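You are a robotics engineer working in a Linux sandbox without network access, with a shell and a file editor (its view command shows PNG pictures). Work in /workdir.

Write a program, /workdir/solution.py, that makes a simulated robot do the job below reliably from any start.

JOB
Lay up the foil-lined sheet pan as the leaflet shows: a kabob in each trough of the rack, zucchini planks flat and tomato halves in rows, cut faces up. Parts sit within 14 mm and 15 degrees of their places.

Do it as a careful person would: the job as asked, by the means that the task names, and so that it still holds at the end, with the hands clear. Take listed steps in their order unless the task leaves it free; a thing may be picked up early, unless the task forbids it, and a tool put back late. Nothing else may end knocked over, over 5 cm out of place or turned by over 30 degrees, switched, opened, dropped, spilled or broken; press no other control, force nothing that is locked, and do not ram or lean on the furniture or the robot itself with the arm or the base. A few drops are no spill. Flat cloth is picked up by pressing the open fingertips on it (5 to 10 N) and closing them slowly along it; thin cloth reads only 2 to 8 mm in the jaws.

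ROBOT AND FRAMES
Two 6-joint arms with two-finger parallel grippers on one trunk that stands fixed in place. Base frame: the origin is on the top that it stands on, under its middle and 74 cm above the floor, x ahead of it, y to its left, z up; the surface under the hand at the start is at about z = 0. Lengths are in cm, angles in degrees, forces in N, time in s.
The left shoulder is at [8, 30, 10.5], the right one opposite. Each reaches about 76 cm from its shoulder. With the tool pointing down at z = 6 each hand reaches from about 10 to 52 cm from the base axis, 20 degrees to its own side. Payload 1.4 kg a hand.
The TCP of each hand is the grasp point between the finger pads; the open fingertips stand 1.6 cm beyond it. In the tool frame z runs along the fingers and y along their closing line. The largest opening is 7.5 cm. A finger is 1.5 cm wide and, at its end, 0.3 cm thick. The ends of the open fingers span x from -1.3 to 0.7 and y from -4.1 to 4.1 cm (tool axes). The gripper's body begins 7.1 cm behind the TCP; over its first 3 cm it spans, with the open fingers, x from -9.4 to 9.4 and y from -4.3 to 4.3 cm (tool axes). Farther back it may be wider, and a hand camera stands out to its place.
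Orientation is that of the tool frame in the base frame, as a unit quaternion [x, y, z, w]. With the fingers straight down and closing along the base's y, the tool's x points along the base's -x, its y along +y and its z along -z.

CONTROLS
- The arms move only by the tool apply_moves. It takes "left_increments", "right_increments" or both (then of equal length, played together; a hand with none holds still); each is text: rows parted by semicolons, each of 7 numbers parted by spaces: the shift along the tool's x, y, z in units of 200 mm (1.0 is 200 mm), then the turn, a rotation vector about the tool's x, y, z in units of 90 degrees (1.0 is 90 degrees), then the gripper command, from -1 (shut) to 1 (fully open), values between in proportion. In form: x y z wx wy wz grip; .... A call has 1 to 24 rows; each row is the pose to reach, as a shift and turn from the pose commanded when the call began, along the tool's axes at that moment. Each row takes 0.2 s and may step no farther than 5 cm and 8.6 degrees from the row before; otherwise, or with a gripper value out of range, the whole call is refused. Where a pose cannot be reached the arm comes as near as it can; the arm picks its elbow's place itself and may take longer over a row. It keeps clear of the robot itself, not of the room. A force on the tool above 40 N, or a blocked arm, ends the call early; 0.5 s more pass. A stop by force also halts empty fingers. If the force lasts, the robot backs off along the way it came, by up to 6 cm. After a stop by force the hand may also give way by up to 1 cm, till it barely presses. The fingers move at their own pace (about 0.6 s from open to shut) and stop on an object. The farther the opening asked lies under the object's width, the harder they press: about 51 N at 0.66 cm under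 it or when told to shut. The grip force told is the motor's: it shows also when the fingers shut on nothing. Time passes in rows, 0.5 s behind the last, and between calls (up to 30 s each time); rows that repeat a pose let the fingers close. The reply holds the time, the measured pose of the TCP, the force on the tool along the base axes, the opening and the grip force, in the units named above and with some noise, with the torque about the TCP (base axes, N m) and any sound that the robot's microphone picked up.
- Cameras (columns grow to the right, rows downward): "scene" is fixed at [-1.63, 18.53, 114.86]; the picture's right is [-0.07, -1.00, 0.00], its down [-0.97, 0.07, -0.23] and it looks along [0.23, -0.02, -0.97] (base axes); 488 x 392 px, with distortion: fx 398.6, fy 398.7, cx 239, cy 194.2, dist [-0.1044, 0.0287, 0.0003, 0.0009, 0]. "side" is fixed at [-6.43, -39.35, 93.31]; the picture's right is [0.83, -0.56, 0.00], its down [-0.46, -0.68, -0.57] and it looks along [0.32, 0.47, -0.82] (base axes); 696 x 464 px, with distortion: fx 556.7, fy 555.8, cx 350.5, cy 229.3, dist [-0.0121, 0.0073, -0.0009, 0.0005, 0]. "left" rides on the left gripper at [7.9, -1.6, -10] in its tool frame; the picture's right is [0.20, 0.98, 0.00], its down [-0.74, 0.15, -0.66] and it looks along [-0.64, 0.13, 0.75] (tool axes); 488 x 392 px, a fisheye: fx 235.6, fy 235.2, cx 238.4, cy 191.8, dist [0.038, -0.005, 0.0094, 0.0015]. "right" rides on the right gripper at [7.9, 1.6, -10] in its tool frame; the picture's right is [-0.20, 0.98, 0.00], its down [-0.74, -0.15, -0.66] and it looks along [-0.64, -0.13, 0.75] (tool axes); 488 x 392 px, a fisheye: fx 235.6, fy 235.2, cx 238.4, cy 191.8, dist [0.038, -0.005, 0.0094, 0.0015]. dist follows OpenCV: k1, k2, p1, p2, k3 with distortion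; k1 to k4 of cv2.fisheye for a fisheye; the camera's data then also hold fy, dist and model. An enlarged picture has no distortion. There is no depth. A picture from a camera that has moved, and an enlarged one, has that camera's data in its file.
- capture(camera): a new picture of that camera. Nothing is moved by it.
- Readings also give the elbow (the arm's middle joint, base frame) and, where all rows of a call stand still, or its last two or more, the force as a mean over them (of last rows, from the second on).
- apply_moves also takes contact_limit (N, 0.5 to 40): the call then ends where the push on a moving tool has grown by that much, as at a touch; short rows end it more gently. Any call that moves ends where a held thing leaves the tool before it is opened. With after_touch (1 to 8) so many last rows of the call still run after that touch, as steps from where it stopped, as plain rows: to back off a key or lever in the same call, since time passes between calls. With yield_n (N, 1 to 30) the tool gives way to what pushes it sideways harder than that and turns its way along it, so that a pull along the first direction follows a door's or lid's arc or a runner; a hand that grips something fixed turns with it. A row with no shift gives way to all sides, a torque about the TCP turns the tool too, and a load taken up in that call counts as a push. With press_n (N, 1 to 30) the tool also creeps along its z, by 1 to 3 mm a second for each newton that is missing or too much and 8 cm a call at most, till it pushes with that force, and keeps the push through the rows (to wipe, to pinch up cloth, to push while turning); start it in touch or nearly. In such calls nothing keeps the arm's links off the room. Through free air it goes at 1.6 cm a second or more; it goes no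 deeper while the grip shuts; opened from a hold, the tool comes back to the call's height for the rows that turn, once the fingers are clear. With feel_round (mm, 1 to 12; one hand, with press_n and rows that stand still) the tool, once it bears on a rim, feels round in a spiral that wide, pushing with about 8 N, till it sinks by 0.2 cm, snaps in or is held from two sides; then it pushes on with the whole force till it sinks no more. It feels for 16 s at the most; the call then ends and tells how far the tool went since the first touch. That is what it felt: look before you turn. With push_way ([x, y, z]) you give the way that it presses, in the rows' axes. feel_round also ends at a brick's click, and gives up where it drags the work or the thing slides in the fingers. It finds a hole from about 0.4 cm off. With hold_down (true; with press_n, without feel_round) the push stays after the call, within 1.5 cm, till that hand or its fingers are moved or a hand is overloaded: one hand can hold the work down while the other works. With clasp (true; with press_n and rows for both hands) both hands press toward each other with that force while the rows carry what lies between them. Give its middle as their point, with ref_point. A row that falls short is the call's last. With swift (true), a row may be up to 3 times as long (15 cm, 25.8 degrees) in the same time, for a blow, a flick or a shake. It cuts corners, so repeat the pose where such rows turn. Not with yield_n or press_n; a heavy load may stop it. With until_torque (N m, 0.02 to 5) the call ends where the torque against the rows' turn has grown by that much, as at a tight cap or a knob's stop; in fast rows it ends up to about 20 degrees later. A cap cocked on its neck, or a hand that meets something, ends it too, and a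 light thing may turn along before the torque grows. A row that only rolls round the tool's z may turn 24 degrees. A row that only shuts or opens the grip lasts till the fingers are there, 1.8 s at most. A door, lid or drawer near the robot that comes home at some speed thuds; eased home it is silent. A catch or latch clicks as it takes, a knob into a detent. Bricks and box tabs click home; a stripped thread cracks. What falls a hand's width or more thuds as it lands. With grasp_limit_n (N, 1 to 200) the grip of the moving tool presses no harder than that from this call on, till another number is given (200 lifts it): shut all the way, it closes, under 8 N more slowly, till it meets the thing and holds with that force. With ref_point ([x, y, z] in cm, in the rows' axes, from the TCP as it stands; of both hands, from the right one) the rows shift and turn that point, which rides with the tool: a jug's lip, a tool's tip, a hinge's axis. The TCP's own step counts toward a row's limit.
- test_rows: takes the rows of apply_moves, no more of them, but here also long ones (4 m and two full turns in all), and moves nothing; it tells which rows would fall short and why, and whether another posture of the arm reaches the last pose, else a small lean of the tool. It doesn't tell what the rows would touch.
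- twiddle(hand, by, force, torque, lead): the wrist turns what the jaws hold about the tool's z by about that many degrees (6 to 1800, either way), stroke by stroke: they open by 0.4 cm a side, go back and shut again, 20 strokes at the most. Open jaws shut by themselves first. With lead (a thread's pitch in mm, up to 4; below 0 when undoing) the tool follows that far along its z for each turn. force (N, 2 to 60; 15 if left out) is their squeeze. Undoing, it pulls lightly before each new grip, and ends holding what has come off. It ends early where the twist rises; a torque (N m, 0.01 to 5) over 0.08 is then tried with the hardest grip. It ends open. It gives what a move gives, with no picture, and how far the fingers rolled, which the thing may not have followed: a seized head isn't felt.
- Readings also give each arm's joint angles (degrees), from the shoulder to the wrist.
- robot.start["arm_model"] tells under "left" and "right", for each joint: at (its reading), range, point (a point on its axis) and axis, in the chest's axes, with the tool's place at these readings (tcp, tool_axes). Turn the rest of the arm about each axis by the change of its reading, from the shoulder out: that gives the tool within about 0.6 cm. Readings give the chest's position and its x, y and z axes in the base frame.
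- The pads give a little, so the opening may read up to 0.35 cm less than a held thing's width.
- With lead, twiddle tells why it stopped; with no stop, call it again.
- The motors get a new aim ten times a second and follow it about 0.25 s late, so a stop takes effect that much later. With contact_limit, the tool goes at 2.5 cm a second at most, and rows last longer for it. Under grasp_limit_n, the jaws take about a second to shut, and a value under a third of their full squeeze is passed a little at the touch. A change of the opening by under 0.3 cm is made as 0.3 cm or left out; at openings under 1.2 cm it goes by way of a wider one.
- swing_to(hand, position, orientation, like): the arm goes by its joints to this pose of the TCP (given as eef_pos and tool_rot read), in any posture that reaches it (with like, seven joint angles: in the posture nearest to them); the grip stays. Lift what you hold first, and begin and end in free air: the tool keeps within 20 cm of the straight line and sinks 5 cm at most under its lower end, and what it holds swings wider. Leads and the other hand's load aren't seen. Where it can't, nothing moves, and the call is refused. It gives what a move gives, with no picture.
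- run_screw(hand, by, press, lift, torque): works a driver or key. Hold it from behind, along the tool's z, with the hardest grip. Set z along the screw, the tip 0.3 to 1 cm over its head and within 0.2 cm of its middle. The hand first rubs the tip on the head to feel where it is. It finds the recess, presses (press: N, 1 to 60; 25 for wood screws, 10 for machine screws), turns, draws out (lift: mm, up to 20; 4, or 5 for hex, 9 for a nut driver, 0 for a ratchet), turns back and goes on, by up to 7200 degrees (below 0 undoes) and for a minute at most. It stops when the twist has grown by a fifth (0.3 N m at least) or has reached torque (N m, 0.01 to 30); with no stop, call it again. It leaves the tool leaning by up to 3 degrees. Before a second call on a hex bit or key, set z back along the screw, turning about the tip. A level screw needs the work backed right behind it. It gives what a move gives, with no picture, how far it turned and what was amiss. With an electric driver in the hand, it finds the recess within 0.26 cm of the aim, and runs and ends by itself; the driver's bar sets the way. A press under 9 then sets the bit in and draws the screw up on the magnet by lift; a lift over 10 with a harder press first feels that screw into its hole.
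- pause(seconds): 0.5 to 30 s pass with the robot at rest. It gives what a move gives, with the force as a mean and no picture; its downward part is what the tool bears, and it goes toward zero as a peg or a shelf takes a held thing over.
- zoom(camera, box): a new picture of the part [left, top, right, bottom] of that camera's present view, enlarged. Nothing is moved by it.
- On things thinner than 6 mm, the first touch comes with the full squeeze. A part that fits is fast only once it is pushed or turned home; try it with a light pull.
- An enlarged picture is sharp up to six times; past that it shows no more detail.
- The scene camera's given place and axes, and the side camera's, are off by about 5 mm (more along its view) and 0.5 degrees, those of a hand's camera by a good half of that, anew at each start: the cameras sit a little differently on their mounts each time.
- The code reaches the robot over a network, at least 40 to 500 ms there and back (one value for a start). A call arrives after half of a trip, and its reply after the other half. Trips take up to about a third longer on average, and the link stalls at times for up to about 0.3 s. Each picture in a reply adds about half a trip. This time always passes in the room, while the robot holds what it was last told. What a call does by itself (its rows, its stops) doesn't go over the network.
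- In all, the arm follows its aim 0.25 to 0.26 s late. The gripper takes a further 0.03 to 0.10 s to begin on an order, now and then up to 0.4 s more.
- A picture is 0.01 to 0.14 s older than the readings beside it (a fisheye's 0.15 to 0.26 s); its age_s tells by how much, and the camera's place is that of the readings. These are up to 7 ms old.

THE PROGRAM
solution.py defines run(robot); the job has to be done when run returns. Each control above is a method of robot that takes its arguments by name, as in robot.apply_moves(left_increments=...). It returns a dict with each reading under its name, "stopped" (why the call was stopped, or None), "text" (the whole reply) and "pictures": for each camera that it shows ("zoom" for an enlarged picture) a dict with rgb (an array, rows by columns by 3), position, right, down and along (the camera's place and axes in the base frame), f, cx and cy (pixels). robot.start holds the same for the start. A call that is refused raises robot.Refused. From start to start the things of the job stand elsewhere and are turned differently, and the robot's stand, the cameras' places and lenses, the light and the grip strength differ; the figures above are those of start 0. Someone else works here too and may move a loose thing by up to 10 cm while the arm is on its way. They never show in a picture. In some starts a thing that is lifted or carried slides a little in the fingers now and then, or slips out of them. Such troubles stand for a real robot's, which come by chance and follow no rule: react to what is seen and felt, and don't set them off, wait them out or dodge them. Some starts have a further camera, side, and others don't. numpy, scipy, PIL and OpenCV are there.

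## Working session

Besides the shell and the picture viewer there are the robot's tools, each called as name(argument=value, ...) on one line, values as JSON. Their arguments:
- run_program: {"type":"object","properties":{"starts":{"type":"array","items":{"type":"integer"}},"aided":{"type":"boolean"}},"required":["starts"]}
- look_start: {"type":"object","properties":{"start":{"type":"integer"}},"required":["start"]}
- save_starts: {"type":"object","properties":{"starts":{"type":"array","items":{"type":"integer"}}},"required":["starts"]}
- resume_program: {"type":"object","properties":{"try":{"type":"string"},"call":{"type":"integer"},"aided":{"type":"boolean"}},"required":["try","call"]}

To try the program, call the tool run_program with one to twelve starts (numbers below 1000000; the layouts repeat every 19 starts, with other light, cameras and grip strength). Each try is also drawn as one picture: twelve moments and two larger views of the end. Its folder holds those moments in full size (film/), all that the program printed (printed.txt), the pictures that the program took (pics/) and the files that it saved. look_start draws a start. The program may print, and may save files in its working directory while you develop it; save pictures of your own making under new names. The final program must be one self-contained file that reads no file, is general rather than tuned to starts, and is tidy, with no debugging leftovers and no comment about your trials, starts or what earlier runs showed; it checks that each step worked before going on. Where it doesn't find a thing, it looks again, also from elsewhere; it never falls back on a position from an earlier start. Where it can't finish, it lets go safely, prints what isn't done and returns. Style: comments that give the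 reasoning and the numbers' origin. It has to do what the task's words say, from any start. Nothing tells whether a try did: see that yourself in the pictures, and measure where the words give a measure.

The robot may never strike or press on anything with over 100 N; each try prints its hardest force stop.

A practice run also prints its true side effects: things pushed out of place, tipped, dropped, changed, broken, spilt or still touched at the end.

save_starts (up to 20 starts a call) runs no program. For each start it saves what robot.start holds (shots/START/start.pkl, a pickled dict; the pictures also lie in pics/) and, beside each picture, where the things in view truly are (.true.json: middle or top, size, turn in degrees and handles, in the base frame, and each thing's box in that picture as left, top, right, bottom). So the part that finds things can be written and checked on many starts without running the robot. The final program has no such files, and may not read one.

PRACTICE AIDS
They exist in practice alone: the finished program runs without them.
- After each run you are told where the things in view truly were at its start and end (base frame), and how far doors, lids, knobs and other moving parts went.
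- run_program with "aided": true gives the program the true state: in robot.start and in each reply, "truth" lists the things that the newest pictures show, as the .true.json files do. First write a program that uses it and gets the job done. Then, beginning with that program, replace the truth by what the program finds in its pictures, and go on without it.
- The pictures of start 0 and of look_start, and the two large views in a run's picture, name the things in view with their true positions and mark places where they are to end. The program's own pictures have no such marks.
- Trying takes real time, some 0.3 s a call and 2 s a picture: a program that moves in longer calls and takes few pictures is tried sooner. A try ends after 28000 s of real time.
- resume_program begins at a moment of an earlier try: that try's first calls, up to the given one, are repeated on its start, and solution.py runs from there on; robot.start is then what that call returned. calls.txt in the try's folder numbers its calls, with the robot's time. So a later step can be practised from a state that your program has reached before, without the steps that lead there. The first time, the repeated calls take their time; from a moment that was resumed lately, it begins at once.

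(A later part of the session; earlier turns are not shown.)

```bash
cd /workdir && cat src/p0*.py src/p1*.py src/p2*.py
```

```text
"""Lay up the sheet pan as its leaflet shows: rack, kabobs, zucchini planks, tomato halves.

The work goes in rounds. With both arms parked, the scene camera tells where everything lies; the
first part of the leaflet's order that is not yet in its place is then moved by one hand. A part
that was shifted by someone, slipped or landed badly is simply met again in the next round.

The arms' readings are off by millimetres and degrees, so each hand finds its true pose by fitting
the outlines of the surveyed things to its own picture, and learns its error as it goes.

Lengths are in cm. Angles are in degrees, except in rotation vectors (radians). All places are in
the base frame as the scene camera sees it.
"""
import collections
import contextlib
import copy
import functools
import itertools

import cv2
import numpy as np
from scipy.spatial.transform import Rotation

# ---------------------------------------------------------------- geometry

UP = np.array([0., 0., 1.])


def turn(vector):
    return Rotation.from_rotvec(np.array(vector, float)).as_matrix()


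def turn_vector(R):
    return Rotation.from_matrix(R).as_rotvec()


def about(axis, degrees):
    """Rotation about base axis 0, 1 or 2."""
    c, s = np.cos(np.radians(degrees)), np.sin(np.radians(degrees))
    i, j = (axis + 1) % 3, (axis + 2) % 3
    R = np.eye(3)
    R[i, i], R[i, j], R[j, i], R[j, j] = c, -s, s, c
    return R


def wrap(degrees, period=360):
    return (degrees + period / 2) % period - period / 2


def heading(vector):
    return np.degrees(np.arctan2(vector[1], vector[0]))


def norm(vectors):
    return np.linalg.norm(vectors, axis=-1)


def grid(*axes):
    return np.array(list(itertools.product(*axes)), float)


def ramp(value, low, high):
    return np.clip((value - low) / (high - low), 0, 1)


# ---------------------------------------------------------------- the things

def ring(radius, z):
    a = np.radians(np.arange(0, 360, 15))
    return np.c_[radius * np.cos(a), radius * np.sin(a), np.full(len(a), z)]


def rounded(a, b, radius, z):
    return np.array([[sx * (a - radius + radius * np.cos(t)), sy * (b - radius + radius * np.sin(t)), z]
                     for sx in (1, -1) for sy in (1, -1) for t in np.radians([0, 30, 60, 90])])


# Convex hulls about each thing's middle, as measured in close pictures. x runs along a kabob or a
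# plank, and across the short side of the pan and the platters.
HULL = {
    'tomato': np.vstack([ring(r, 1.15 - d) for d, r in ((0, 2.4), (.7, 2.35), (1.4, 2.), (2., 1.5), (2.3, 1.))]),
    'plank': np.array([[x + .12 * y * s * k, y * s * k, .9 - d] for s in (1, -1)
                       for d, k in ((0, 1), (.6, .97), (1.2, .83), (1.8, .55))
                       for x, y in ((-4.43, 1.75), (0, 1.83), (4.43, 1.75))]),
    'kabob': np.vstack([ring(r, s * x)[:, ::-1] for s in (1, -1)
                        for x, r in ((0, 1.55), (3, 1.5), (4.1, 1.25), (4.8, .8), (5.2, .15))]),
    'rack': grid((-6.2, 6.2), (-9.4, 9.4), (-1.3, 1.3)),
    'platter': np.vstack([rounded(11.5, 14.5, 1.8, .6), rounded(11.5, 14.5, 1.8, .4), rounded(10.7, 13.7, 1.5, -.6)]),
    'pan': np.vstack([rounded(12.3, 17.2, 1.8, 1.), rounded(10.5, 15.3, 1.5, -1.2)]),
    # A folded card, about the middle of its front foot; x points to the wall behind it.
    'leaflet': np.array([[x, y, z] for x, z in ((0, 0), (15.3, 26.5), (19.3, 0)) for y in (-21, 21)]),
}
HULL['face'] = HULL['plank'][HULL['plank'][:, 2] > .8] * [1, .95, 1]       # a plank's cut face, within the peel
HALF_HEIGHT = {kind: -points[:, 2].min() for kind, points in HULL.items()}
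COLOUR = {'tomato': 'red', 'kabob': 'red', 'plank': 'green', 'face': 'flesh',
          'rack': 'sharp', 'fingers': 'sharp', 'pan': 'foil', 'platter': 'pale', 'leaflet': 'pale'}
FOOD = ('kabob', 'plank', 'tomato')
STEPS = ('rack', *FOOD)         # in the leaflet's order

# The rack is four open half-pipes along its x between two end plates.
ROWS = np.array([7.08, 2.36, -2.36, -7.08])
RIM_HALF, RIM_Z, TROUGH_Z = 1.45, .25, -.35

# The points on which each thing may rest.
UNDERSIDE = {
    'tomato': HULL['tomato'][48:],
    'plank': np.vstack([grid(np.linspace(-4.3, 4.3, 21), (-y, y), [z]) for y, z in ((1, -.9), (1.5, -.3))]),
    'kabob': np.array([[x, 0, np.interp(abs(x), (2.5, 4.1, 4.8), (-1.55, -1.25, -.8))]
                       for x in np.linspace(-4.8, 4.8, 25)]),
    'rack': np.vstack([grid((-6.1, 6.1), np.linspace(-9.4, 9.4, 41), [-1.3]),
                       grid(np.linspace(-5.5, 5.5, 21), ROWS, [-.6])]),
}
# Half sizes, heights of floor and rim, and from how far inside the edge to how far the wall slopes.
TRAYS = {'platter': (11.5, 14.5, .4, 1.2, (.7, 1.6)), 'pan': (12.3, 17.2, .4, 2.4, (1.2, 2.))}

# A finger's two edges as its hand's camera sees them, from the tip up, with the jaws wide open
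# (tool axes; traced in that camera's picture).
FINGER_EDGES = np.array([[[-.37, 3.75, 1.54], [-1.49, 3.75, .34], [-2.43, 3.75, -.96], [-3.15, 3.75, -2.36]],
                         [[.53, 4.11, 1.54], [.53, 4.31, .34], [.53, 4.56, -.96], [.53, 5.13, -2.36]]])

# Things that are found by straight edges: the ends of each edge, and the points to look at per edge.
LINES = {
    'rack': (np.array([[[-5.4, y + s * RIM_HALF, RIM_Z], [5.4, y + s * RIM_HALF, RIM_Z]] for y in ROWS for s in (1, -1)]
                      + [[[s * 6.05, -9.4, 1.3], [s * 6.05, 9.4, 1.3]] for s in (1, -1)]), 10),
    'fingers': (np.array([edge[i:i + 2] * [1, s, 1] for edge in FINGER_EDGES for i in range(3) for s in (1, -1)]), 4),
}


class Thing:
    def __init__(self, kind, p, R):
        self.kind, self.p, self.R = kind, np.array(p, float), R
        self.quality = 1.                               # how well a picture bore it out

    @property
    def yaw(self):
        return heading(self.R[:, 0])

    def hull(self):
        return HULL[self.kind] @ self.R.T + self.p

    def local(self, points):
        return (points - self.p) @ self.R

    def seen_from(self, p, R):
        """The thing in the frame that has this pose."""
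        return Thing(self.kind, (self.p - p) @ R, R.T @ self.R)

    def covers(self, point):
        """Whether the point lies within 1 cm of the thing's box, seen from above."""
        return (np.abs(self.local(point)) < HULL[self.kind].max(0) + 1)[:2].all()

    def moved(self, motion, pivot):
        """The thing after a shift (motion[:3]) and a turn (motion[3:]) about the pivot."""
        Q = turn(motion[3:])
        return Thing(self.kind, pivot + motion[:3] + Q @ (self.p - pivot), Q @ self.R)

    def outline(self, eye):
        """Points on the edges that show from the eye, and the edges' directions, anticlockwise."""
        if self.kind in LINES:
            ends, count = LINES[self.kind]
            a, b = np.split(ends @ self.R.T + self.p, 2, axis=1)
            points = a + (b - a) * (np.arange(count)[:, None] + .5) / count
            along = np.broadcast_to((b - a) / norm(b - a)[..., None], points.shape)
            return points.reshape(-1, 3), along.reshape(-1, 3)
        corners = self.hull()
        if self.kind in (*FOOD, 'face'):
            view, step = (self.p - eye) / norm(self.p - eye), .5
        else:
            view, step = -UP, 1.2
        u = np.cross(view, [.31, .72, .62])             # any direction that is not a line of sight
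        u /= norm(u)
        rays = corners - eye
        flat = np.c_[rays @ u, rays @ np.cross(u, view)] / np.maximum(rays @ view, .4)[:, None]
        loop = corners[cv2.convexHull(flat.astype(np.float32), returnPoints=False)[:, 0]]
        loop = np.vstack([loop, loop[:1]])
        s = np.r_[0, np.cumsum(norm(np.diff(loop, axis=0)))]
        t = np.arange(step / 2, s[-1], step)
        behind, points, ahead = (np.stack([np.interp((t + d) % s[-1], s, loop[:, i]) for i in range(3)], 1)
                                 for d in (-.15, 0, .15))
        along = (ahead - behind) / norm(ahead - behind)[:, None]
        if self.kind == 'leaflet':                      # higher up, the pale wall is behind it
            return points[points[:, 2] < 5], along[points[:, 2] < 5]
        return points, along


# ---------------------------------------------------------------- pictures

COUNTER = grid(range(-4, 67, 5), range(-60, 71, 5), [0])       # surely on the counter's top


def sample(image, uv):
    flat = uv.reshape(-1, uv.shape[-2], 2).astype(np.float32)
    return cv2.remap(image, flat[..., 0], flat[..., 1], cv2.INTER_LINEAR, borderValue=0).reshape(uv.shape[:-1])


def colour_maps(rgb, counter):
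    """How red, how green and how pale (not wood) each pixel is, from 0 to 1, and its brightness.

    In logarithms of colour ratios, brightness drops out and a colour cast is a mere shift. Wood
    and all grey things lie on one line there, so the pixels that show the counter tell the shift.
    Meat lies 0.28 to one side of that line, tomato more, zucchini 0.26 to the other side; grey
    lies 0.45 along it from wood, and the blue platter 0.6.
    """
    smooth = cv2.GaussianBlur(rgb.astype(np.float32), (0, 0), .7)
    log = np.log(smooth + 8)
    u, v = log[..., 0] - log[..., 1], log[..., 2] - log[..., 1]
    across, along = .8 * u + .6 * v, .8 * v - .6 * u
    lit = (smooth.max(2) > 40) & (smooth.max(2) < 245) & (np.abs(across) < .18)
    wood = lit & counter & (along < -.33)
    if wood.mean() > .03:
        across, along = across - np.median(across[wood]), along - np.median(along[wood])
    elif lit.any():
        across, along = across - np.median(across[lit]), along + .53    # wood's usual place
    light = np.log(rgb.astype(np.float32).mean(2) + 30)
    green = ramp(-across - .25 * np.maximum(along - .15, 0), .05, .2)
    # Glare washes a plank's colour out to a bright yellow; on the foil it is whiter (v above -0.08).
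    yellow = ramp(-across, .03, .07) * ramp(-v, .06, .1) * (smooth[..., 1] > 170) * sheen(green, light)
    green = np.maximum(green, cv2.morphologyEx(yellow, cv2.MORPH_OPEN, np.ones((5, 5))))
    # A mirror image in the foil has its thing's hue but under a third of its strength. The cut face
    # is half as bright again as the rest of a plank.
    red = strongest(ramp(across, .07, .22), np.log(np.maximum(smooth[..., 0] - smooth[..., 1], 0) + 8), -1.2, -.6)
    flesh = strongest(green, cv2.GaussianBlur(light, (0, 0), .7), -.45, -.15)
    return {'red': red, 'green': green, 'flesh': flesh, 'pale': ramp(along, .08, .26),
            'light': light, 'glitter': glitter(light)}


def strongest(colour, strength, low, high):
    """The colour map, faded out where the strength is that far under the colour's best within 8 pixels."""
    best = cv2.dilate(strength * cv2.erode(np.float32(colour > .6), np.ones((3, 3))), np.ones((17, 17)))
    return colour * ramp(strength - best, low, high)


def sheen(green, light):
    """Pixels between green ones that are brighter than these.

    Where the lamp mirrors in a plank's wet face, only the peel along its two sides stays green.
    A plank is up to 80 pixels wide.
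    """
    def farther(mask):
        return cv2.distanceTransform((~mask).astype(np.uint8), cv2.DIST_L2, 5) > 40

    between = farther(farther(green > .6))
    return between & (light * cv2.blur(green, (81, 81)) > cv2.blur(green * light, (81, 81)))


def glitter(light):
    """How strongly the brightness changes in every direction at once, from 0 to 1.

    The foil mirrors the room's colours, but its crumpled rim always glitters (0.05 and more),
    while wood, platters and straight edges stay under 0.015.
    """
    dx, dy = cv2.Sobel(light, -1, 1, 0) / 8, cv2.Sobel(light, -1, 0, 1) / 8
    a, b, c = (cv2.GaussianBlur(product, (0, 0), 1.5) for product in (dx * dx, dx * dy, dy * dy))
    least = np.sqrt(np.maximum((a + c) / 2 - np.hypot((a - c) / 2, b), 0))
    return cv2.erode(ramp(least, .015, .05), np.ones((5, 5)))           # takes back the blur's spread


class View:
    """A picture with its camera: a zoom (no distortion), a fixed camera or a hand's fisheye."""

    def __init__(self, picture):
        self.rgb = picture['rgb']
        self.P = np.array(picture['position'], float)
        u, _, v = np.linalg.svd(np.array([picture['right'], picture['down'], picture['along']], float).T)
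        self.R = u @ v
        self.f = np.array([picture['f'], picture.get('fy', picture['f'])])
        self.c = np.array([picture['cx'], picture['cy']])
        self.fisheye = picture.get('model') == 'fisheye'
        self.dist = picture.get('dist')
        self.free = np.ones(self.rgb.shape[:2], np.float32)     # 0 where the hand itself is in the way
        self.maps = colour_maps(self.rgb, self.paint(COUNTER) > 0)
        # Foil is merely pale where it glares or is seen from near by. From afar, the blur makes
        # pale things seem about 2 pixels larger.
        pale = self.maps['pale'] if self.fisheye else cv2.erode(self.maps['pale'], np.ones((5, 5)))
        self.maps['foil'] = np.maximum(self.maps['glitter'], pale)

    def placed(self, P, R):
        view = copy.copy(self)
        view.P, view.R = P, R
        return view

    def project(self, points):
        q = (points - self.P) @ self.R
        k = self.dist
        if self.fisheye:
            r = norm(q[..., :2]) + 1e-9
            t = np.minimum(np.arctan2(r, q[..., 2]), 1.5)       # far outside the picture anyway
            m = q[..., :2] * (t * np.polyval([*k[3::-1], 1], t * t) / r)[..., None]
        else:
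            m = q[..., :2] / np.maximum(q[..., 2:], 1e-3)
            if k is not None:                           # the tangential terms are under 0.2 px
                m = m * np.polyval([k[4], k[1], k[0], 1], np.minimum((m * m).sum(-1), 1))[..., None]
        return m * self.f + self.c

    def margin(self, uv):
        """How many pixels inside the frame."""
        return np.minimum(uv, np.array(self.free.shape[::-1]) - 1 - uv).min(-1)

    def paint(self, points):
        """Mask of the convex hull of the points."""
        mask = np.zeros(self.free.shape, np.uint8)
        cv2.fillConvexPoly(mask, cv2.convexHull(np.round(self.project(points)).clip(-9e3, 9e3).astype(np.int32)), 1)
        return mask

    def masked(self, points):
        """The view without what the points' convex hull covers, and 3 pixels round it."""
        view = copy.copy(self)
        view.free = self.free * (1 - cv2.dilate(self.paint(points), np.ones((7, 7), np.uint8)))
        return view

    def edges(self, colour, points, along, reach):
        """Looks across each outline point for its edge, about `reach` pixels to either side.

        Returns the outward normals, the edges' offsets in pixels, a belief from 0 to 1 in each,
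        and which points can be seen at all.
        """
        uv = self.project(points)
        tangent = self.project(points + .05 * along) - uv
        tangent /= norm(tangent)[:, None] + 1e-9
        normal = np.c_[-tangent[:, 1], tangent[:, 0]]
        half, k = int(2.5 * reach) + 2, max(2, int(reach / 2))
        line = uv[:, None] + (np.arange(-half - k, half + k) + .5)[:, None] * normal[:, None]
        hidden = sample(self.free, line) < .99
        if colour == 'sharp':
            # Bare metal has no colour of its own: take any sudden change of brightness that
            # keeps on along the line, which the foil's crinkles do not.
            light = np.mean([sample(self.maps['light'], line + d * tangent[:, None]) for d in range(-6, 7, 2)], 0)
            change = np.abs(np.diff(light, axis=1))
            change = cv2.GaussianBlur(change, (3, 1), .8) - cv2.blur(change, (9, 1))
            step = ramp(change[:, k - 1:1 - k], 0, .06)
        else:
            total = np.cumsum(np.pad(sample(self.maps[colour], line), ((0, 0), (1, 0))), 1)
            step = np.maximum(2 * total[:, k:-k] - total[:, :-2 * k] - total[:, 2 * k:], 0) / k
        blocked = np.cumsum(np.pad(hidden, ((0, 0), (1, 0))), 1)
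        strength = (step * (blocked[:, 2 * k:] == blocked[:, :-2 * k])) ** 3
        offsets = np.arange(-half, half + 1)
        rated = strength * np.exp(-.5 * (offsets / reach) ** 2)
        peak = strength * (np.abs(offsets - offsets[rated.argmax(1)][:, None]) <= k)
        offset = (peak * offsets).sum(1) / (peak.sum(1) + 1e-9)
        best = rated.max(1)
        return normal, offset, best / (best + .03), ~hidden[:, half + k - 2:half + k + 2].any(1)

    def support(self, thing):
        """The share of the thing's visible outline that has an edge, and the share that is visible."""
        points, along = thing.outline(self.P)
        _, offset, belief, seen = self.edges(COLOUR[thing.kind], points, along, 2)
        return (belief * np.exp(-.5 * (offset / 2) ** 2))[seen].sum() / max(seen.sum(), 1), seen.mean()


def fit(view, things, pivot, cov, reaches, start=None):
    """The rigid motion of the things about the pivot that lays their outlines on the picture's edges.

    cov is what is known of the motion beforehand. The search narrows over `reaches` (pixels).
    Returns the motion, the information that the picture gave on it, and a score for comparing fits.
    """
    motion = np.zeros(6) if start is None else start
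    prior = np.linalg.inv(cov)
    for reach in reaches:
        rows, offsets, weights, score = [], [], [], 0
        for thing in things:
            colour = COLOUR[thing.kind]
            points, along = thing.moved(motion, pivot).outline(view.P)
            normal, offset, belief, seen = view.edges(colour, points, along, reach)
            uv = view.project(points)
            slope = np.stack([((view.project(points + .01 * d) - uv) * normal).sum(1) / .01 for d in np.eye(3)], 1)
            # Outlines are known to about 0.1 cm (food, rack) or 0.2 cm (foil, platters), and
            # neighbouring points share their errors, so each counts as a quarter.
            noise = np.hypot(max(1, reach / 2), norm(slope) * (.15 if colour in ('pale', 'foil') else .06))
            rows.append(np.c_[slope, np.cross(points - pivot - motion[:3], slope)] / noise[:, None])
            offsets.append(offset / noise)
            weights.append(belief * seen / 4)
            score += ((belief * np.exp(-.5 * (offset / noise / 1.3) ** 2) - .3) * seen).sum()
        J, offsets, weights = np.vstack(rows), np.concatenate(offsets), np.concatenate(weights)
        step = np.zeros(6)
        for _ in range(4):                              # reweighting lets false edges drop out
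            w = weights / (1 + (offsets - J @ step) ** 2)
            information = J.T @ (J * w[:, None])
            step = np.linalg.solve(information + prior, J.T @ (w * offsets) - prior @ motion)
        motion = motion + step
    return motion, information, score - motion @ prior @ motion


def spread(shift, degrees):
    """Covariance of a motion from its standard deviations."""
    return np.diag(np.r_[np.ones(3) * shift, np.radians(np.ones(3) * degrees)] ** 2)


def best_fit(view, things, pivot, cov, tries):
    """fit, begun from several guesses so that a neighbouring edge does not catch it."""
    guesses = np.random.default_rng(0).multivariate_normal(np.zeros(6), cov * .7, tries)
    guesses[0] = 0
    wide = np.sqrt(cov[:3, :3].trace() / 3) * view.f[0] / norm(pivot - view.P)
    reaches = np.geomspace(np.clip(1.3 * wide, 4, 14), 2.5, 5)
    rough = max((fit(view, things, pivot, cov, reaches, guess) for guess in guesses), key=lambda result: result[2])
    return fit(view, things, pivot, cov, (2, 2, 1.5), rough[0])
```

```bash
cd /workdir && cat src/p3*.py
```

```text
# ---------------------------------------------------------------- finding things

class Chart:
    """A raster over the counter as far as the arms reach; rows run along x, columns along y."""
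    LOW, HIGH = np.array([-16., -76.]), np.array([80., 88.])

    def __init__(self, cell, low=LOW, high=HIGH):
        self.cell, self.low = cell, np.array(low, float)
        self.shape = tuple(np.ceil((np.array(high) - self.low) / cell).astype(int))

    def place(self, index):
        return self.low + np.array(index) * self.cell

    def index(self, points):
        return np.clip(np.round((points[..., :2] - self.low) / self.cell).astype(int), 0, np.array(self.shape) - 1)

    def points(self, z):
        return np.dstack([self.place(np.indices(self.shape).transpose(1, 2, 0)), np.full(self.shape, z)])

    def paint(self, points):
        mask = np.zeros(self.shape, np.uint8)
        corners = np.round((points[:, 1::-1] - self.low[::-1]) / self.cell * 8).astype(np.int32)
        cv2.fillConvexPoly(mask, cv2.convexHull(corners), 1, shift=3)
        return mask > 0

    def disc(self, radius):
        n = int(radius / self.cell + .5)
        return cv2.getStructuringElement(cv2.MORPH_ELLIPSE, (2 * n + 1, 2 * n + 1))

    def mosaic(self, views, names, z):
        """The views' maps laid on the plane at height z, each cell from the view it is deepest in,
        and which cells are seen at all."""
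        points, depth = self.points(z), np.zeros(self.shape)
        out = {name: np.zeros(self.shape, np.float32) for name in names}
        for view in views:
            uv = view.project(points)
            margin = view.margin(uv) * (sample(view.free, uv) > .99)
            take = margin > depth
            depth[take] = margin[take]
            for name in names:
                out[name][take] = sample(view.maps[name], uv)[take]
        return out, depth > 0

    def match(self, image, pattern, radius, yaws):
        """Best score and yaw per cell for a pattern (x, y -> weights) that is turned through the yaws."""
        n = int(radius / self.cell)
        x, y = np.mgrid[-n:n + 1, -n:n + 1] * self.cell
        best, best_yaw = np.full(self.shape, -9, np.float32), np.zeros(self.shape)
        for yaw in yaws:
            c, s = np.cos(np.radians(yaw)), np.sin(np.radians(yaw))
            score = cv2.filter2D(image, -1, pattern(c * x + s * y, c * y - s * x).astype(np.float32),
                                 borderType=cv2.BORDER_CONSTANT)
            best_yaw[score > best] = yaw
            best = np.maximum(best, score)
        return best, best_yaw

    def peaks(self, score, yaws, least, apart, most):
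        score = score.copy()
        for _ in range(most):
            i = np.unravel_index(score.argmax(), self.shape)
            if score[i] < least:
                return
            yield self.place(i), yaws[i]
            cv2.circle(score, (int(i[1]), int(i[0])), int(apart / self.cell), -9, -1)


def box_pattern(a, b, radius, inner, outer, weight=1.):
    """A rounded box: the mean over a band inside its edge, less that over a band outside."""
    def pattern(x, y):
        x, y = np.abs(x) - a + radius, np.abs(y) - b + radius
        d = np.hypot(np.maximum(x, 0), np.maximum(y, 0)) + np.minimum(np.maximum(x, y), 0) - radius
        inside, outside = (d > inner[0]) & (d < inner[1]), (d > outer[0]) & (d < outer[1])
        return inside / inside.sum() - weight * outside / outside.sum()
    return pattern


def clearest(views, thing):
    """The view that holds the thing deepest inside its frame."""
    return max(views, key=lambda view: np.sort(view.margin(view.project(thing.hull())))[len(HULL[thing.kind]) // 8])


def settle(views, thing, shift=.6, degrees=5):
    """The thing, slid and turned on its support to suit the picture, and its outline's support."""
    view = clearest(views, thing)
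    cov = spread([shift, shift, .01], [.01, .01, degrees])
    thing = thing.moved(fit(view, [thing], thing.p, cov, (5, 4, 3, 2, 1.5))[0], thing.p)
    support, seen = view.support(thing)
    return thing, support * min(1, seen / .6)


def find_trays(views):
    """The pan by its glittering rim, and the platters as large pale shapes on the wood."""
    chart = Chart(.5)
    maps = chart.mosaic(views, ['pale', 'foil', 'glitter'], 1.5)[0]
    maps['foil'] = (maps['foil'] + maps['glitter']) / 2                 # a platter is pale too
    found = []
    for kind, pattern, radius, yaws, count in (
            ('pan', box_pattern(12.3, 17.2, 1.8, (-1.6, -.2), (.4, 1.8)), 24, range(-44, 45, 3), 1),
            ('platter', box_pattern(11.5, 14.5, 1.8, (-1.8, -.3), (.3, 1.8)), 21, range(0, 180, 3), 2)):
        score, best_yaw = chart.match(maps[COLOUR[kind]], pattern, radius, yaws)
        for pan in found:
            # The platters stand beside the pan. The pale wall behind it would pass for one.
            away = (chart.points(0) - pan.p)[..., :2]
            score[(norm(away) < 13) | (away[..., 0] > 17)] = 0
        for xy, yaw in chart.peaks(score, best_yaw, .35, 18, count):
            found.append(settle(views, Thing(kind, [*xy, HALF_HEIGHT[kind]], about(2, yaw)), .8, 2)[0])
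    return found


def leaflet_pattern(x, y):
    """The foot of the card: pale above its front edge, wood before it and beside its corners."""
    inside = (x > .3) & (x < 2) & (np.abs(y) < 20.5)
    before = (x < -.3) & (x > -2) & (np.abs(y) < 20.5)
    beside = (x > -.3) & (x < 2) & (np.abs(y) > 21.8) & (np.abs(y) < 25)
    return inside / inside.sum() - .7 * before / before.sum() - .3 * beside / beside.sum()


def find_leaflet(views, pan, share):
    """The leaflet in a list, if about that share of its foot is seen.

    It stands right behind the pan. Elsewhere, the wall or a tray on a shelf would pass for it.
    """
    chart, views = Chart(.5), [view.masked(pan.hull()) for view in views]
    score, yaws = chart.match(chart.mosaic(views, ['pale'], .3)[0]['pale'], leaflet_pattern, 26, range(-20, 21, 2))
    behind, beside, _ = np.moveaxis(chart.points(0) - pan.p, -1, 0)
    score[(behind < 13) | (behind > 33) | (np.abs(beside) > 18)] = 0
    return [settle(views, Thing('leaflet', [*xy, 0], about(2, yaw)), .8, 2)[0]
            for xy, yaw in chart.peaks(score, yaws, share, 18, 1)]


def floor_at(things, points, inset=0.):
    """Height of what a thing would rest on: the counter, a platter, the pan or their rims (less the inset)."""
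    z = np.zeros(points.shape[:-1])
    for thing in things:
        if thing.kind in TRAYS:
            a, b, floor, rim, slope = TRAYS[thing.kind]
            q = np.abs(thing.local(points))
            inside = np.minimum(a - q[..., 0], b - q[..., 1])
            z = np.maximum(z, (inside > inset) * (floor + (rim - floor) * (1 - ramp(inside, *slope))))
    return z


SLOPES = grid(*[np.linspace(-.4, .4, 41)] * 2)


def rest(things, kind, xy, yaw):
    """A thing of that kind lying there, as low as it can: tilted where an edge holds up one end."""
    thing = Thing(kind, [*xy, 0], about(2, yaw))
    under = UNDERSIDE[kind]
    points = under @ thing.R.T + thing.p
    z = floor_at(things, points, .4)                    # what overlaps a rim by less is more likely beside it
    for rack in things:
        if rack.kind == 'rack' and kind != 'rack':
            x, y, _ = np.abs(rack.local(points)).T
            top = np.where(np.abs(y[:, None] - ROWS).min(1) < .8, TROUGH_Z, RIM_Z - .1)
            z = np.where((x < 6.3) & (y < 8.7), rack.p[2] + np.where(x > 5.85, 1.3, top), z)
    slopes = SLOPES if np.ptp(z) > .02 else np.zeros((1, 2))
    heights = (z - under[:, 2] - slopes @ under[:, :2].T).max(1)
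    best = (heights + .3 * norm(slopes)).argmin()       # in doubt, level
    return Thing(kind, [*xy, heights[best]], thing.R @ turn([slopes[best, 1], -slopes[best, 0], 0]))


def rack_cues(light, red, high_light, high_red, cell):
    """Maps of the signs that the rack's middle is at a cell, its troughs running down the rows.

    Bright streaks in the troughs are straight edges just like the rims, and stronger. So it also
    counts that the troughs are streaked and smooth (or hold kabobs) and the gaps between them are
    not, and that the end plates end where they should.
    """
    def cells(length):
        return int(length / cell) | 1

    def slope(image):
        return cv2.Sobel(image, -1, 1, 0, ksize=1) / cell

    def soften(strength, half):
        return strength / (strength + half)

    def mean_at(image, rows, columns, width=0):
        image = cv2.blur(image, (cells(width), 1))
        return np.mean([np.roll(image, (-round(r / cell), -round(c / cell)), (0, 1)) for r in rows for c in columns], 0)

    straight = np.abs(cv2.blur(slope(light), (1, cells(10))))
    sharp = cv2.dilate(np.maximum(straight - cv2.blur(straight, (cells(.7), 1)), 0), np.ones((1, cells(.25))))
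    crinkles = soften(np.abs(cv2.GaussianBlur(slope(light.T).T, (0, 0), .1 / cell)), .2)
    rough = cv2.blur(crinkles * (1 - red), (1, cells(9)))
    plates = soften(cv2.dilate(np.abs(cv2.blur(slope(high_light.T).T, (cells(2.2), 1))), np.ones((cells(.4), 1))), .4)
    streaks = np.maximum(soften(straight, .4), cv2.blur(high_red, (1, cells(9))))
    gaps = (-9.4, -4.72, 0, 4.72, 9.4)
    return np.array([mean_at(soften(sharp, .2), [0], np.r_[ROWS - RIM_HALF, ROWS + RIM_HALF]),
                     mean_at(streaks, [0], ROWS, 2.8), mean_at(streaks, [0], gaps, 1.1),
                     mean_at(rough, [0], ROWS, 2.5), mean_at(rough, [0], gaps, 1.3),
                     mean_at(plates, (-6.05, 6.05), (-8.2, -4.7, 0, 4.7, 8.2)),
                     mean_at(plates, (-6.05, 6.05), (-10.9, 10.9))])


RACK_WEIGHTS = np.array([1, 1, -1, -2, 1.5, 1, -.5], np.float32)


def find_rack(views, fixtures, chart, yaws, expected=None):
    """The rack within the chart, and how well it matches. In doubt it is where it is expected."""
    # At the height of the troughs' rims, and at that of the kabobs and the end plates' upper edges.
    maps = [image for z in (2.05, 3.05) for image in chart.mosaic(views, ['light', 'red'], z)[0].values()]
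    size = int(np.hypot(*chart.shape))
    found = []
    for yaw in yaws:
        M = cv2.getRotationMatrix2D((chart.shape[1] / 2, chart.shape[0] / 2), -yaw, 1)
        M[:, 2] += (size - np.array(chart.shape[::-1])) / 2
        turned = [cv2.warpAffine(image, M, (size, size), borderMode=cv2.BORDER_REPLICATE) for image in maps]
        score = np.tensordot(RACK_WEIGHTS, rack_cues(*turned, chart.cell), 1)
        if expected is not None:
            away = norm(np.indices(score.shape).T - M @ [*chart.index(expected.p)[::-1], 1]) * chart.cell
            score += .25 * np.exp(-(away / .55) ** 2 - ((yaw - expected.yaw) / 2.5) ** 2)
        _, best, _, at = cv2.minMaxLoc(score)
        found.append((best, chart.place((cv2.invertAffineTransform(M) @ [*at, 1])[::-1]), yaw))
    best, xy, yaw = max(found, key=lambda item: item[0])
    return settle(views, rest(fixtures, 'rack', xy, yaw), .15, 1)[0], best


def find_food(views, fixtures, credible):
    """Every credible kabob, plank and tomato in sight, and the points that the red-checked towel covers.

    A plank is found by its cut face: seen at a slant, a row of whole planks is one green patch.
    """
    chart = Chart(.25)
    for card in fixtures:
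        if card.kind == 'leaflet':                      # it hides things, and its drawings have the food's colours
            views = [view.masked(card.hull()) for view in views]
    maps, seen = chart.mosaic(views, ['red', 'flesh'], 2.)
    candidates = []
    for kind, shape, pattern, yaws in (
            ('tomato', 'tomato', box_pattern(2.4, 2.4, 2.4, (-9, -.4), (.5, 1.1), .7), [0]),
            ('kabob', 'kabob', box_pattern(5.2, 1.55, 1.55, (-9, -.3), (.4, 1.), .7), range(0, 180, 10)),
            ('plank', 'face', box_pattern(4.5, 1.75, .3, (-9, -.3), (.3, .9), .7), range(0, 180, 10))):
        image = maps[COLOUR[shape]]
        for xy, yaw in chart.peaks(*chart.match(image, pattern, 7, yaws), .3, 3.2, 14):
            if norm(xy - views[0].P[:2]) > 2 * views[0].P[2]:           # seen too flatly to be trusted
                continue
            thing = rest(fixtures, kind, xy, yaw)
            thing, support = settle(views, Thing(shape, thing.p, thing.R))
            area = chart.paint(thing.p + (thing.hull() - thing.p) * .85)
            thing = rest(fixtures, kind, thing.p[:2], thing.yaw)
            thing.quality = support * image[area].sum() / max(seen[area].sum(), .4 * area.sum(), 1)
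            candidates.append(thing)
    food, taken = [], np.zeros(chart.shape, bool)
    for thing in sorted(filter(credible, candidates), key=lambda thing: -thing.quality):
        area = chart.paint(thing.hull())
        if taken[area].mean() < .4:
            food.append(thing)
            taken |= area
    beside = cv2.dilate(taken.astype(np.uint8), chart.disc(2.5)) > 0
    for pan in fixtures:
        if pan.kind == 'pan':                           # the foil mirrors what lies on it
            beside |= chart.paint(pan.hull())
    red = cv2.morphologyEx(((maps['red'] > .6) & ~beside).astype(np.uint8), cv2.MORPH_OPEN, chart.disc(.5))
    count, labels, stats, _ = cv2.connectedComponentsWithStats(cv2.morphologyEx(red, cv2.MORPH_CLOSE, chart.disc(2)))
    large = [i for i in range(1, count) if stats[i, cv2.CC_STAT_AREA] * chart.cell ** 2 > 60]
    return food, chart.points(0)[np.isin(labels, large) & ~beside]
```

```bash
cd /workdir && cat src/p5*.py
```

```text
# ---------------------------------------------------------------- planning

class Relief:
    """How high everything on the counter stands, for keeping the hand clear of it."""

    def __init__(self, things, towel):
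        self.chart = chart = Chart(.2)
        points = chart.points(0)
        z = floor_at(things, points)
        for thing in things:
            if thing.kind == 'leaflet':
                x, y, _ = np.moveaxis(thing.local(points), -1, 0)
                z[(x > 0) & (np.abs(y) < 21)] = np.minimum(x * 1.75 + .5, 27)[(x > 0) & (np.abs(y) < 21)]
                z[x > 20.5] = 99                        # it stands with its back to the wall
            elif thing.kind == 'rack':
                x, y, _ = np.moveaxis(thing.local(points), -1, 0)
                inside = (np.abs(x) < 6.2) & (np.abs(y) < 9.4)
                z[inside & (np.abs(y[..., None] - ROWS).min(-1) < 1.65)] = thing.p[2] + RIM_Z
                z[inside & (np.abs(x) > 5.9)] = thing.p[2] + 1.3
        for thing in things:
            if thing.kind in FOOD:
                area = chart.paint(thing.hull())
                z[area] = np.maximum(z[area], thing.hull()[:, 2].max())
        cloth = np.zeros(chart.shape, np.uint8)
        cloth[tuple(chart.index(towel).T)] = 1
        cloth = cv2.dilate(cloth, chart.disc(.8))       # the crumpled towel is 4 cm high, less at its hem
        from_hem = chart.cell * cv2.distanceTransform(cloth, cv2.DIST_L2, 3)
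        z = np.maximum(z, cloth * np.minimum(1.5 + 1.5 * from_hem, 4.5))
        # The robot's own base plates, feet and mast, and the wall to its right. That is 63 cm away
        # or more, which the scene camera's error may make 61.
        for foot in FOOT_AXIS.values():
            z[(np.abs(points[..., :2] - foot[:2]) < (4.5, 10.5)).all(-1)] = 3
            z[norm(points[..., :2] - foot[:2]) < 5.5] = 15
        z[norm(points) < 5] = 12
        z[points[..., 1] < min([-61] + [thing.p[1] - 13 for thing in things if thing.kind in FOOD])] = 99
        self.heights = {margin: cv2.dilate(z.astype(np.float32), chart.disc(margin)) for margin in (.2, .5, 1.3)}

    def room(self, points, margin):
        """How far each point is above all that lies within the margin of it."""
        return points[:, 2] - self.heights[margin][tuple(self.chart.index(points).T)]

    def body_room(self, side, p, R, margin=1.3):
        """The same for the gripper's body, the links, and the motor that juts out from the wrist."""
        _, (*_, elbow, forearm, wrist, _), axes = posture(side, p, R)
        links = np.array([(elbow + forearm) / 2, forearm, wrist])[:, None] + ring(4, -3)[::4]
        motor = wrist + grid((8.5,), (-3, 3), (-3, 3)) @ [axes[4], axes[3], np.cross(axes[3], axes[4])]
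        points = np.vstack([BODY @ R.T + p, *links, motor])
        # The mast's pole, 4 cm thick, leans backwards by 19 degrees from a height of 7 cm.
        from_pole = norm(points[:, :2] + np.outer(points[:, 2] - 7, (.35, 0))) - 2
        return np.minimum(self.room(points, margin), from_pole - margin)


def overlap(a, b, margin):
    """Whether two things come within the margin of each other, seen from above."""
    grown = (a.hull()[:, None] + ring(margin, 0)[::3]).reshape(-1, 3)
    outlines = [cv2.convexHull(points[:, :2].astype(np.float32)) for points in (grown, b.hull())]
    return cv2.intersectConvexConvex(*outlines)[0] > 0


def crowding(things, spot, margin):
    """The parts that lie on or near the spot; the rack that bears it does not count."""
    return [thing for thing in things if thing.kind in STEPS and overlap(spot, thing, margin)
            and not (thing.kind == 'rack' and spot.p[2] > thing.p[2] + .6)]


# Per kind: the width between the pads, the height above the middle at which they bear (the widest
# part), how far the fingertips may reach past that (best first), and the gaps to try beside it.
GRIPS = {'rack': (3.5, RIM_Z, (1., .7, .45), (.38,)),
         'kabob': (3.1, 0., (.9, .6, .3), (1., .6, .3)),
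         'plank': (3.7, .6, (1., .75, .5), (1., .6, .3)),
         'tomato': (4.8, .8, (1.2, .9, .6), (.9, .6, .3))}
TILTS = (0, -10, 10, 18, -20, 25, -30, 31, 36, 40, 44, 47)
LEANS = {'rack': (0,), 'kabob': (0, -8, 8, -15, 15, -22, 22, -28, 28, -33, 33),
         'plank': (0, -7, 7, -14, 14, -20, 20), 'tomato': (0, -7, 7, -13, 13)}
LIFT = 1.5
HOVER = 3.5         # the fingertips then clear any food that lies on the counter or a platter

# What must be the same where a thing is taken and where it is put down: the tool's tilt and lean,
# where it holds the thing (along and across, from its middle) and how deep the fingers reach.
Style = collections.namedtuple('Style', 'tilt lean along across depth')
# A hand's pose round a thing. With a skew, the closing jaws turn the thing by that angle. With no
# style, the closed fingertips stand beside it, to push it.
Grasp = collections.namedtuple('Grasp', 'cost hand style p R opening skew')
Plan = collections.namedtuple('Plan', 'cost thing take put place')


def back(R, height):
    """The shift backwards along the fingers that raises the tool by that height."""
    return R[:, 2] * height / R[2, 2]


def grasps(hand, thing, relief, release=False, styles=None, stretch=False):
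    """The cheapest grasp of each style for taking the thing, or for letting it go there.

    Upright is best; tilting and leaning the tool lengthens the reach. A kabob is round, so it may
    be put down with another lean than it was taken with; a tomato may be taken from any side.
    With stretch, a long thing may also be taken askew or near one end, and a tomato with a lean.
    """
    kind = thing.kind
    width, level, depths, gaps = GRIPS[kind]
    yaws = range(0, 360, 12) if kind == 'tomato' else (thing.yaw, thing.yaw + 180)
    holds = grid((0, -2.5, 2.5), ROWS[1:3]).tolist() if kind == 'rack' else [(0, 0)]        # its inner troughs
    leans, skews = LEANS[kind] if stretch or styles or kind != 'tomato' else (0,), (0,)
    if stretch and kind in ('kabob', 'plank'):
        holds, skews = [(x, 0) for x in (0, -1.5, 1.5, -2.8, 2.8)], (0, -18, 18, -32, 32)
    if styles is not None:
        holds = {(style.along, style.across) for style in styles}
    best = {}
    if norm(thing.p - FOOT_AXIS[hand.side]) > 73:
        return best
    for yaw, tilt, lean, hold, skew in itertools.product(yaws, TILTS, leans, holds, skews):
        # Leaning, the higher finger must still reach well past the widest part of a flat thing.
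        choices = [Style(tilt, 0 if kind == 'kabob' else lean, *hold, depth) for depth in depths
                   if kind == 'kabob' or depth - width / 2 * np.sin(np.radians(abs(lean))) > .35]
        choices = [style for style in choices if styles is None or style in styles]
        if not choices:
            continue
        R = tool_axes(yaw + skew, tilt, lean)
        centre = thing.p + thing.R @ about(2, yaw - thing.yaw) @ [*hold, level] - .1 * R[:, 0]
        # An empty hand comes and goes along its fingers; a load goes straight up and down.
        p = centre - (TIP - depths[0]) * R[:, 2]
        base = hand.strain(p, R)
        if (base == np.inf or hand.strain(p + (HOVER + 1 if release else LIFT) * UP, R) == np.inf
                or hand.strain(p + back(R, HOVER + 1), R) == np.inf):
            continue
        base += (hand.doubt(p, R) + (tilt / 30) ** 2 + (lean / (14 if kind == 'kabob' else 9)) ** 2
                 + (skew / 20) ** 2 + abs(hold[0]) / 1.5)
        # Askew, the thing is wider between the pads, and their own breadth (2.4) adds to that.
        span = (width + 2.4 * np.sin(np.radians(abs(skew)))) / np.cos(np.radians(skew))
        for style in choices:
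            p = centre - (TIP - style.depth) * R[:, 2]
            if relief.body_room(hand.side, p, R, .5).min() < .4:
                continue
            crowded = ramp(-relief.body_room(hand.side, p, R).min(), -1.5, 0)
            for gap in (.05,) if release else gaps:       # opening, a finger may brush a neighbour
                opening = min(span + 2 * gap, OPEN)
                points = finger_points(opening) @ R.T + p
                tight, roomy = relief.room(points, .2).min(), relief.room(points, .5).min()
                cost = (base + 1.5 * (depths[0] - style.depth) + (0 if release else 1.5 * (gaps[0] - gap) ** 2)
                        + 2 * max(.35 - tight, 0) + .6 * ramp(-roomy, 0, .5) + crowded)
                if tight > .08 and (style not in best or cost < best[style].cost):
                    best[style] = Grasp(cost, hand, style, p, R, opening, skew)
    return best


def cheapest(by_style, count):
    return sorted(by_style, key=lambda style: by_style[style].cost)[:count]


def cheapest_first(options):
    return sorted(options, key=lambda option: option.cost)


def least_cost(options):
    return min((option.cost for option in options), default=np.inf)


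def lifted(thing):
    """The thing as it is let go: just above its seat, so that it is never pressed on it."""
    return Thing(thing.kind, thing.p + (.3 if thing.kind == 'kabob' else .15) * UP, thing.R)


def release_pose(held, grasp, place, relief):
    """The planned pose for letting go, corrected for how the thing truly lies in the fingers."""
    hand, goal = grasp.hand, lifted(place)
    yaw = 0 if held.kind == 'tomato' else wrap(place.yaw - heading(grasp.R @ held.R[:, 0]), 180)
    level = about(2, yaw) @ grasp.R
    axes = level @ held.R
    # A slant of a few degrees is within the error of measuring it; a kabob's roll does not matter.
    slant = np.cross(axes[:, 2], place.R[:, 2])
    if held.kind == 'kabob':
        slant = np.cross(axes[:, 0], place.R[:, 0]) * np.sign(axes[:, 0] @ place.R[:, 0])
    slant *= ramp(np.degrees(norm(slant)), *((1.5, 3) if held.kind == 'rack' else (4, 8)))
    for share in (1, .6, .3, 0):
        R = turn(share * slant) @ level
        p = goal.p - R @ held.p
        p[2] += goal.hull()[:, 2].min() - (held.hull() @ R.T + p)[:, 2].min()
        if (max(hand.strain(p, R), hand.strain(p + HOVER * UP, R)) < np.inf
                and relief.body_room(hand.side, p, R, .5).min() > .3
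                and relief.room(finger_points(hand.width + .1) @ R.T + p, .2).min() > 0):
            break
    return p, R


def free_spots(things, relief, thing, near):
    """Places off the pan, on flat ground, where the thing would have room all round; nearest first."""
    spots = grid(np.arange(14, 54, 2.5), np.arange(-45, 60, 2.5))
    round_it = rounded(*(HULL[thing.kind][:, :2].max(0) + .4), 1, 0)
    round_it = np.vstack([(round_it + np.roll(round_it, 1, 0)) / 2, round_it]) * np.array([.3, .65, 1])[:, None, None]
    for xy in spots[np.argsort(norm(spots - near[:2]))]:
        for yaw in (0,) if thing.kind == 'tomato' else (90, 0, 45, 135):
            spot = rest(things, thing.kind, xy, yaw)
            below = round_it.reshape(-1, 3) @ spot.R.T + spot.p - HALF_HEIGHT[thing.kind] * UP
            if (below[0, 2] < .45 and relief.room(below, 1.3).min() > -.05 and norm(spot.p - thing.p) > 3
                    and not any(pan.kind == 'pan' and overlap(spot, pan, .1) for pan in things)):
                yield spot


def plans(hands, things, relief, thing, place, suits=bool):
    """Ways to move the thing towards its place, best first.

    What no hand can take and put in one go, or only awkwardly, is first set down within easy
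    reach of the hand that suits its place. With no place given, it is just put out of the way,
    on a spot that `suits`.
    """
    def pairs(takes, puts, target, extra=0):
        both = [Plan(takes[style].cost + puts[style].cost + extra, thing, takes[style], puts[style], target)
                for style in takes if style in puts]
        # Of those that differ only in depth, the cheapest is enough.
        return list({plan.take.style._replace(depth=0): plan for plan in cheapest_first(both)[::-1]}.values())

    for stretch in (False, True):
        takes = {hand: grasps(hand, thing, relief, stretch=stretch) for hand in hands}
        easiest = min(least_cost(takes[hand].values()) for hand in hands)
        if easiest < 3:
            break
    if easiest == np.inf:
        return []
    found, near = [], thing.p
    if place is not None:
        puts = {hand: grasps(hand, lifted(place), relief, True) for hand in hands}
        found = [plan for hand in hands for plan in pairs(takes[hand], puts[hand], place)]
        finisher = min(hands, key=lambda hand: least_cost(puts[hand].values()))
        if not puts[finisher]:
            return []
        away = thing.p - FOOT_AXIS[finisher.side]
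        near = FOOT_AXIS[finisher.side] + 28 * away / norm(away)
    if least_cost(found) > easiest + 2:
        relays = []
        for spot in itertools.islice(filter(suits, free_spots(things, relief, thing, near)), 200):
            onward = 0
            if place is not None:
                again = grasps(finisher, spot, relief, False, cheapest(puts[finisher], 3))
                onward = 1.2 + least_cost(pairs(again, puts[finisher], place))
            for hand in hands if onward < np.inf else ():
                there = grasps(hand, lifted(spot), relief, True, cheapest(takes[hand], 4))
                relays += pairs(takes[hand], there, spot, onward)
            if len(relays) > 15:
                break
        found += relays
    return cheapest_first(found)


def nudges(hands, things, relief, thing):
    """Plans that push a long thing with the closed fingertips, to where it is easy to grasp.

    This frees one that lies so close along a rim that no finger gets in between. It is pushed
    sideways from above a low rim, or lengthwise to the rim's end; the flat finger keeps it straight.
    """
    size, opening = HULL[thing.kind].max(0), .4
    for quarter in range(4):
        way = about(2, thing.yaw + 90 * quarter)[:, 0]
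        for length in (2.5,) if quarter % 2 else np.arange(2.5, 18, 2.5):
            spot = rest(things, thing.kind, (thing.p + length * way)[:2], thing.yaw)
            if spot.p[2] > thing.p[2] + .05 or crowding(things, spot, .1):
                break
            onward = min(least_cost(grasps(hand, spot, relief).values()) for hand in hands)
            if onward >= 2:
                continue
            # The finger's face is 0.5 cm ahead of the TCP, and begins 0.8 cm behind the thing.
            along = np.linspace(0, length + .8, int(length) + 2) - size[quarter % 2] - 1.3
            for hand, yaw, tilt, z in itertools.product(hands, (90, -90), TILTS, (-.4, size[2] - .45)):
                R = tool_axes(heading(way) + yaw, tilt)
                path = thing.p + np.outer(along, way) + z * UP - R @ [.25, 0, TIP]
                cost = (1.5 + length / 4 + onward + z + (tilt / 30) ** 2 + hand.doubt(path[0], R)
                        + max(hand.strain(p, R) for p in (*path, *(path + back(R, HOVER)))))
                if cost < np.inf and all(relief.body_room(hand.side, p, R).min() > .3
                                         and relief.room(finger_points(opening) @ R.T + p, .2).min() > .08
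                                         for p in path):
                    yield Plan(cost, thing, *(Grasp(0, hand, None, p, R, opening, 0) for p in path[[0, -1]]), spot)


def thinned(poses, count):
    """That many of the poses, evenly spread and ending with the last."""
    return [poses[k * (len(poses) - 1) // count] for k in range(1, count + 1)]


def route(hand, start, goal, relief, opening, load=None):
    """Poses from start to goal, as low as will keep the fingers and their load (tool axes) clear.

    The hand swings round its arm's foot, which keeps the wrist within its range. At each end it
    may first rise, draw in or out, or step aside, to get clear of the leaflet, a wall or the mast.
    """
    foot, points, margin = FOOT_AXIS[hand.side], finger_points(opening), 2.
    if load is not None:
        # Food goes low, in case it slips. The rack may pull the wrist down by 1 cm, and a slant
        # of 3 degrees lowers its far end by 0.6 cm more.
        points, margin = np.vstack([points, load.hull()]), 2.6 if load.kind == 'rack' else 1.3

    def polar(p, R):
        azimuth = heading(p - foot)
        yaw, tilt, lean = tool_angles(R)
        return np.array([azimuth, norm((p - foot)[:2]), p[2], wrap(yaw - azimuth), tilt, lean])

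    def pose(azimuth, radius, z, yaw, tilt, lean):
        return np.r_[foot[:2] + radius * about(2, azimuth)[:2, 0], z], tool_axes(azimuth + yaw, tilt, lean)

    def room(p, R):
        return np.r_[relief.room(points @ R.T + p, 1.3) - margin, relief.body_room(hand.side, p, R) - 1]

    def leg(a, b, least=0, spared=0):
        change = np.abs(b - a)
        count = 1 + int(max(np.hypot(np.radians(change[0]) * max(a[1], b[1]), norm(change[1:3])) / 1.7,
                            (abs(b[0] + b[3] - a[0] - a[3]) + norm(change[4:])) / 3.2))
        for k in sorted(range(1, count + 1), key=lambda k: k * .618 % 1):       # scattered, to fail early
            p, R = pose(*(a + (b - a) * k / count))
            if (room(p, R) < least).any() or (k > spared and hand.strain(p, R) == np.inf):
                return None
        return [pose(*(a + (b - a) * k / count)) for k in range(count + 1)]

    ends = [polar(*start), polar(*goal)]

    @functools.lru_cache(None)
    def way_out(which, rise, radius, aside):
        end = ends[which]
        radius = radius or end[1]
        # The tool may tilt less where it is drawn in or out, and the arm can rise only when it is.
        upright = min(radius / end[1], end[1] / radius) ** 2
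        via = np.r_[end[0] + aside, radius, end[2] + rise, end[3], end[4:] * upright]
        if room(*pose(*via)).min() < 0:
            return None
        # Points that begin close to something may stay as close, but come no closer.
        least = np.minimum(room(*pose(*end)), 0) - .05
        for corner in (via, end + [0, 0, rise, 0, 0, 0], end + [aside, 0, rise, 0, 0, 0]):
            first = leg(end, corner, least, 1)
            onward = first and ([None] if corner is via else leg(corner, via, least))
            if onward:
                return via, first + onward[1:]
        return None

    def effort(which, rise, radius, aside):
        return rise + (1 + abs(radius - ends[which][1]) / 8 if radius else 0) + abs(aside) / 5

    options = list(itertools.product((0, 1, 2, 3.5, 5, 8), (0, 46, 38, 30, 23, 15.5), (0, -15, 15)))
    for first, last in sorted(itertools.product(options, options),
                              key=lambda two: effort(0, *two[0]) + effort(1, *two[1])):
        if way_out(0, *first) and way_out(1, *last):
            (a, out), (b, home) = way_out(0, *first), way_out(1, *last)
            middle = leg(a, b)
            if middle:
                return out[1:] + middle[1:] + home[-2:0:-1] + [goal]
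    return None
```

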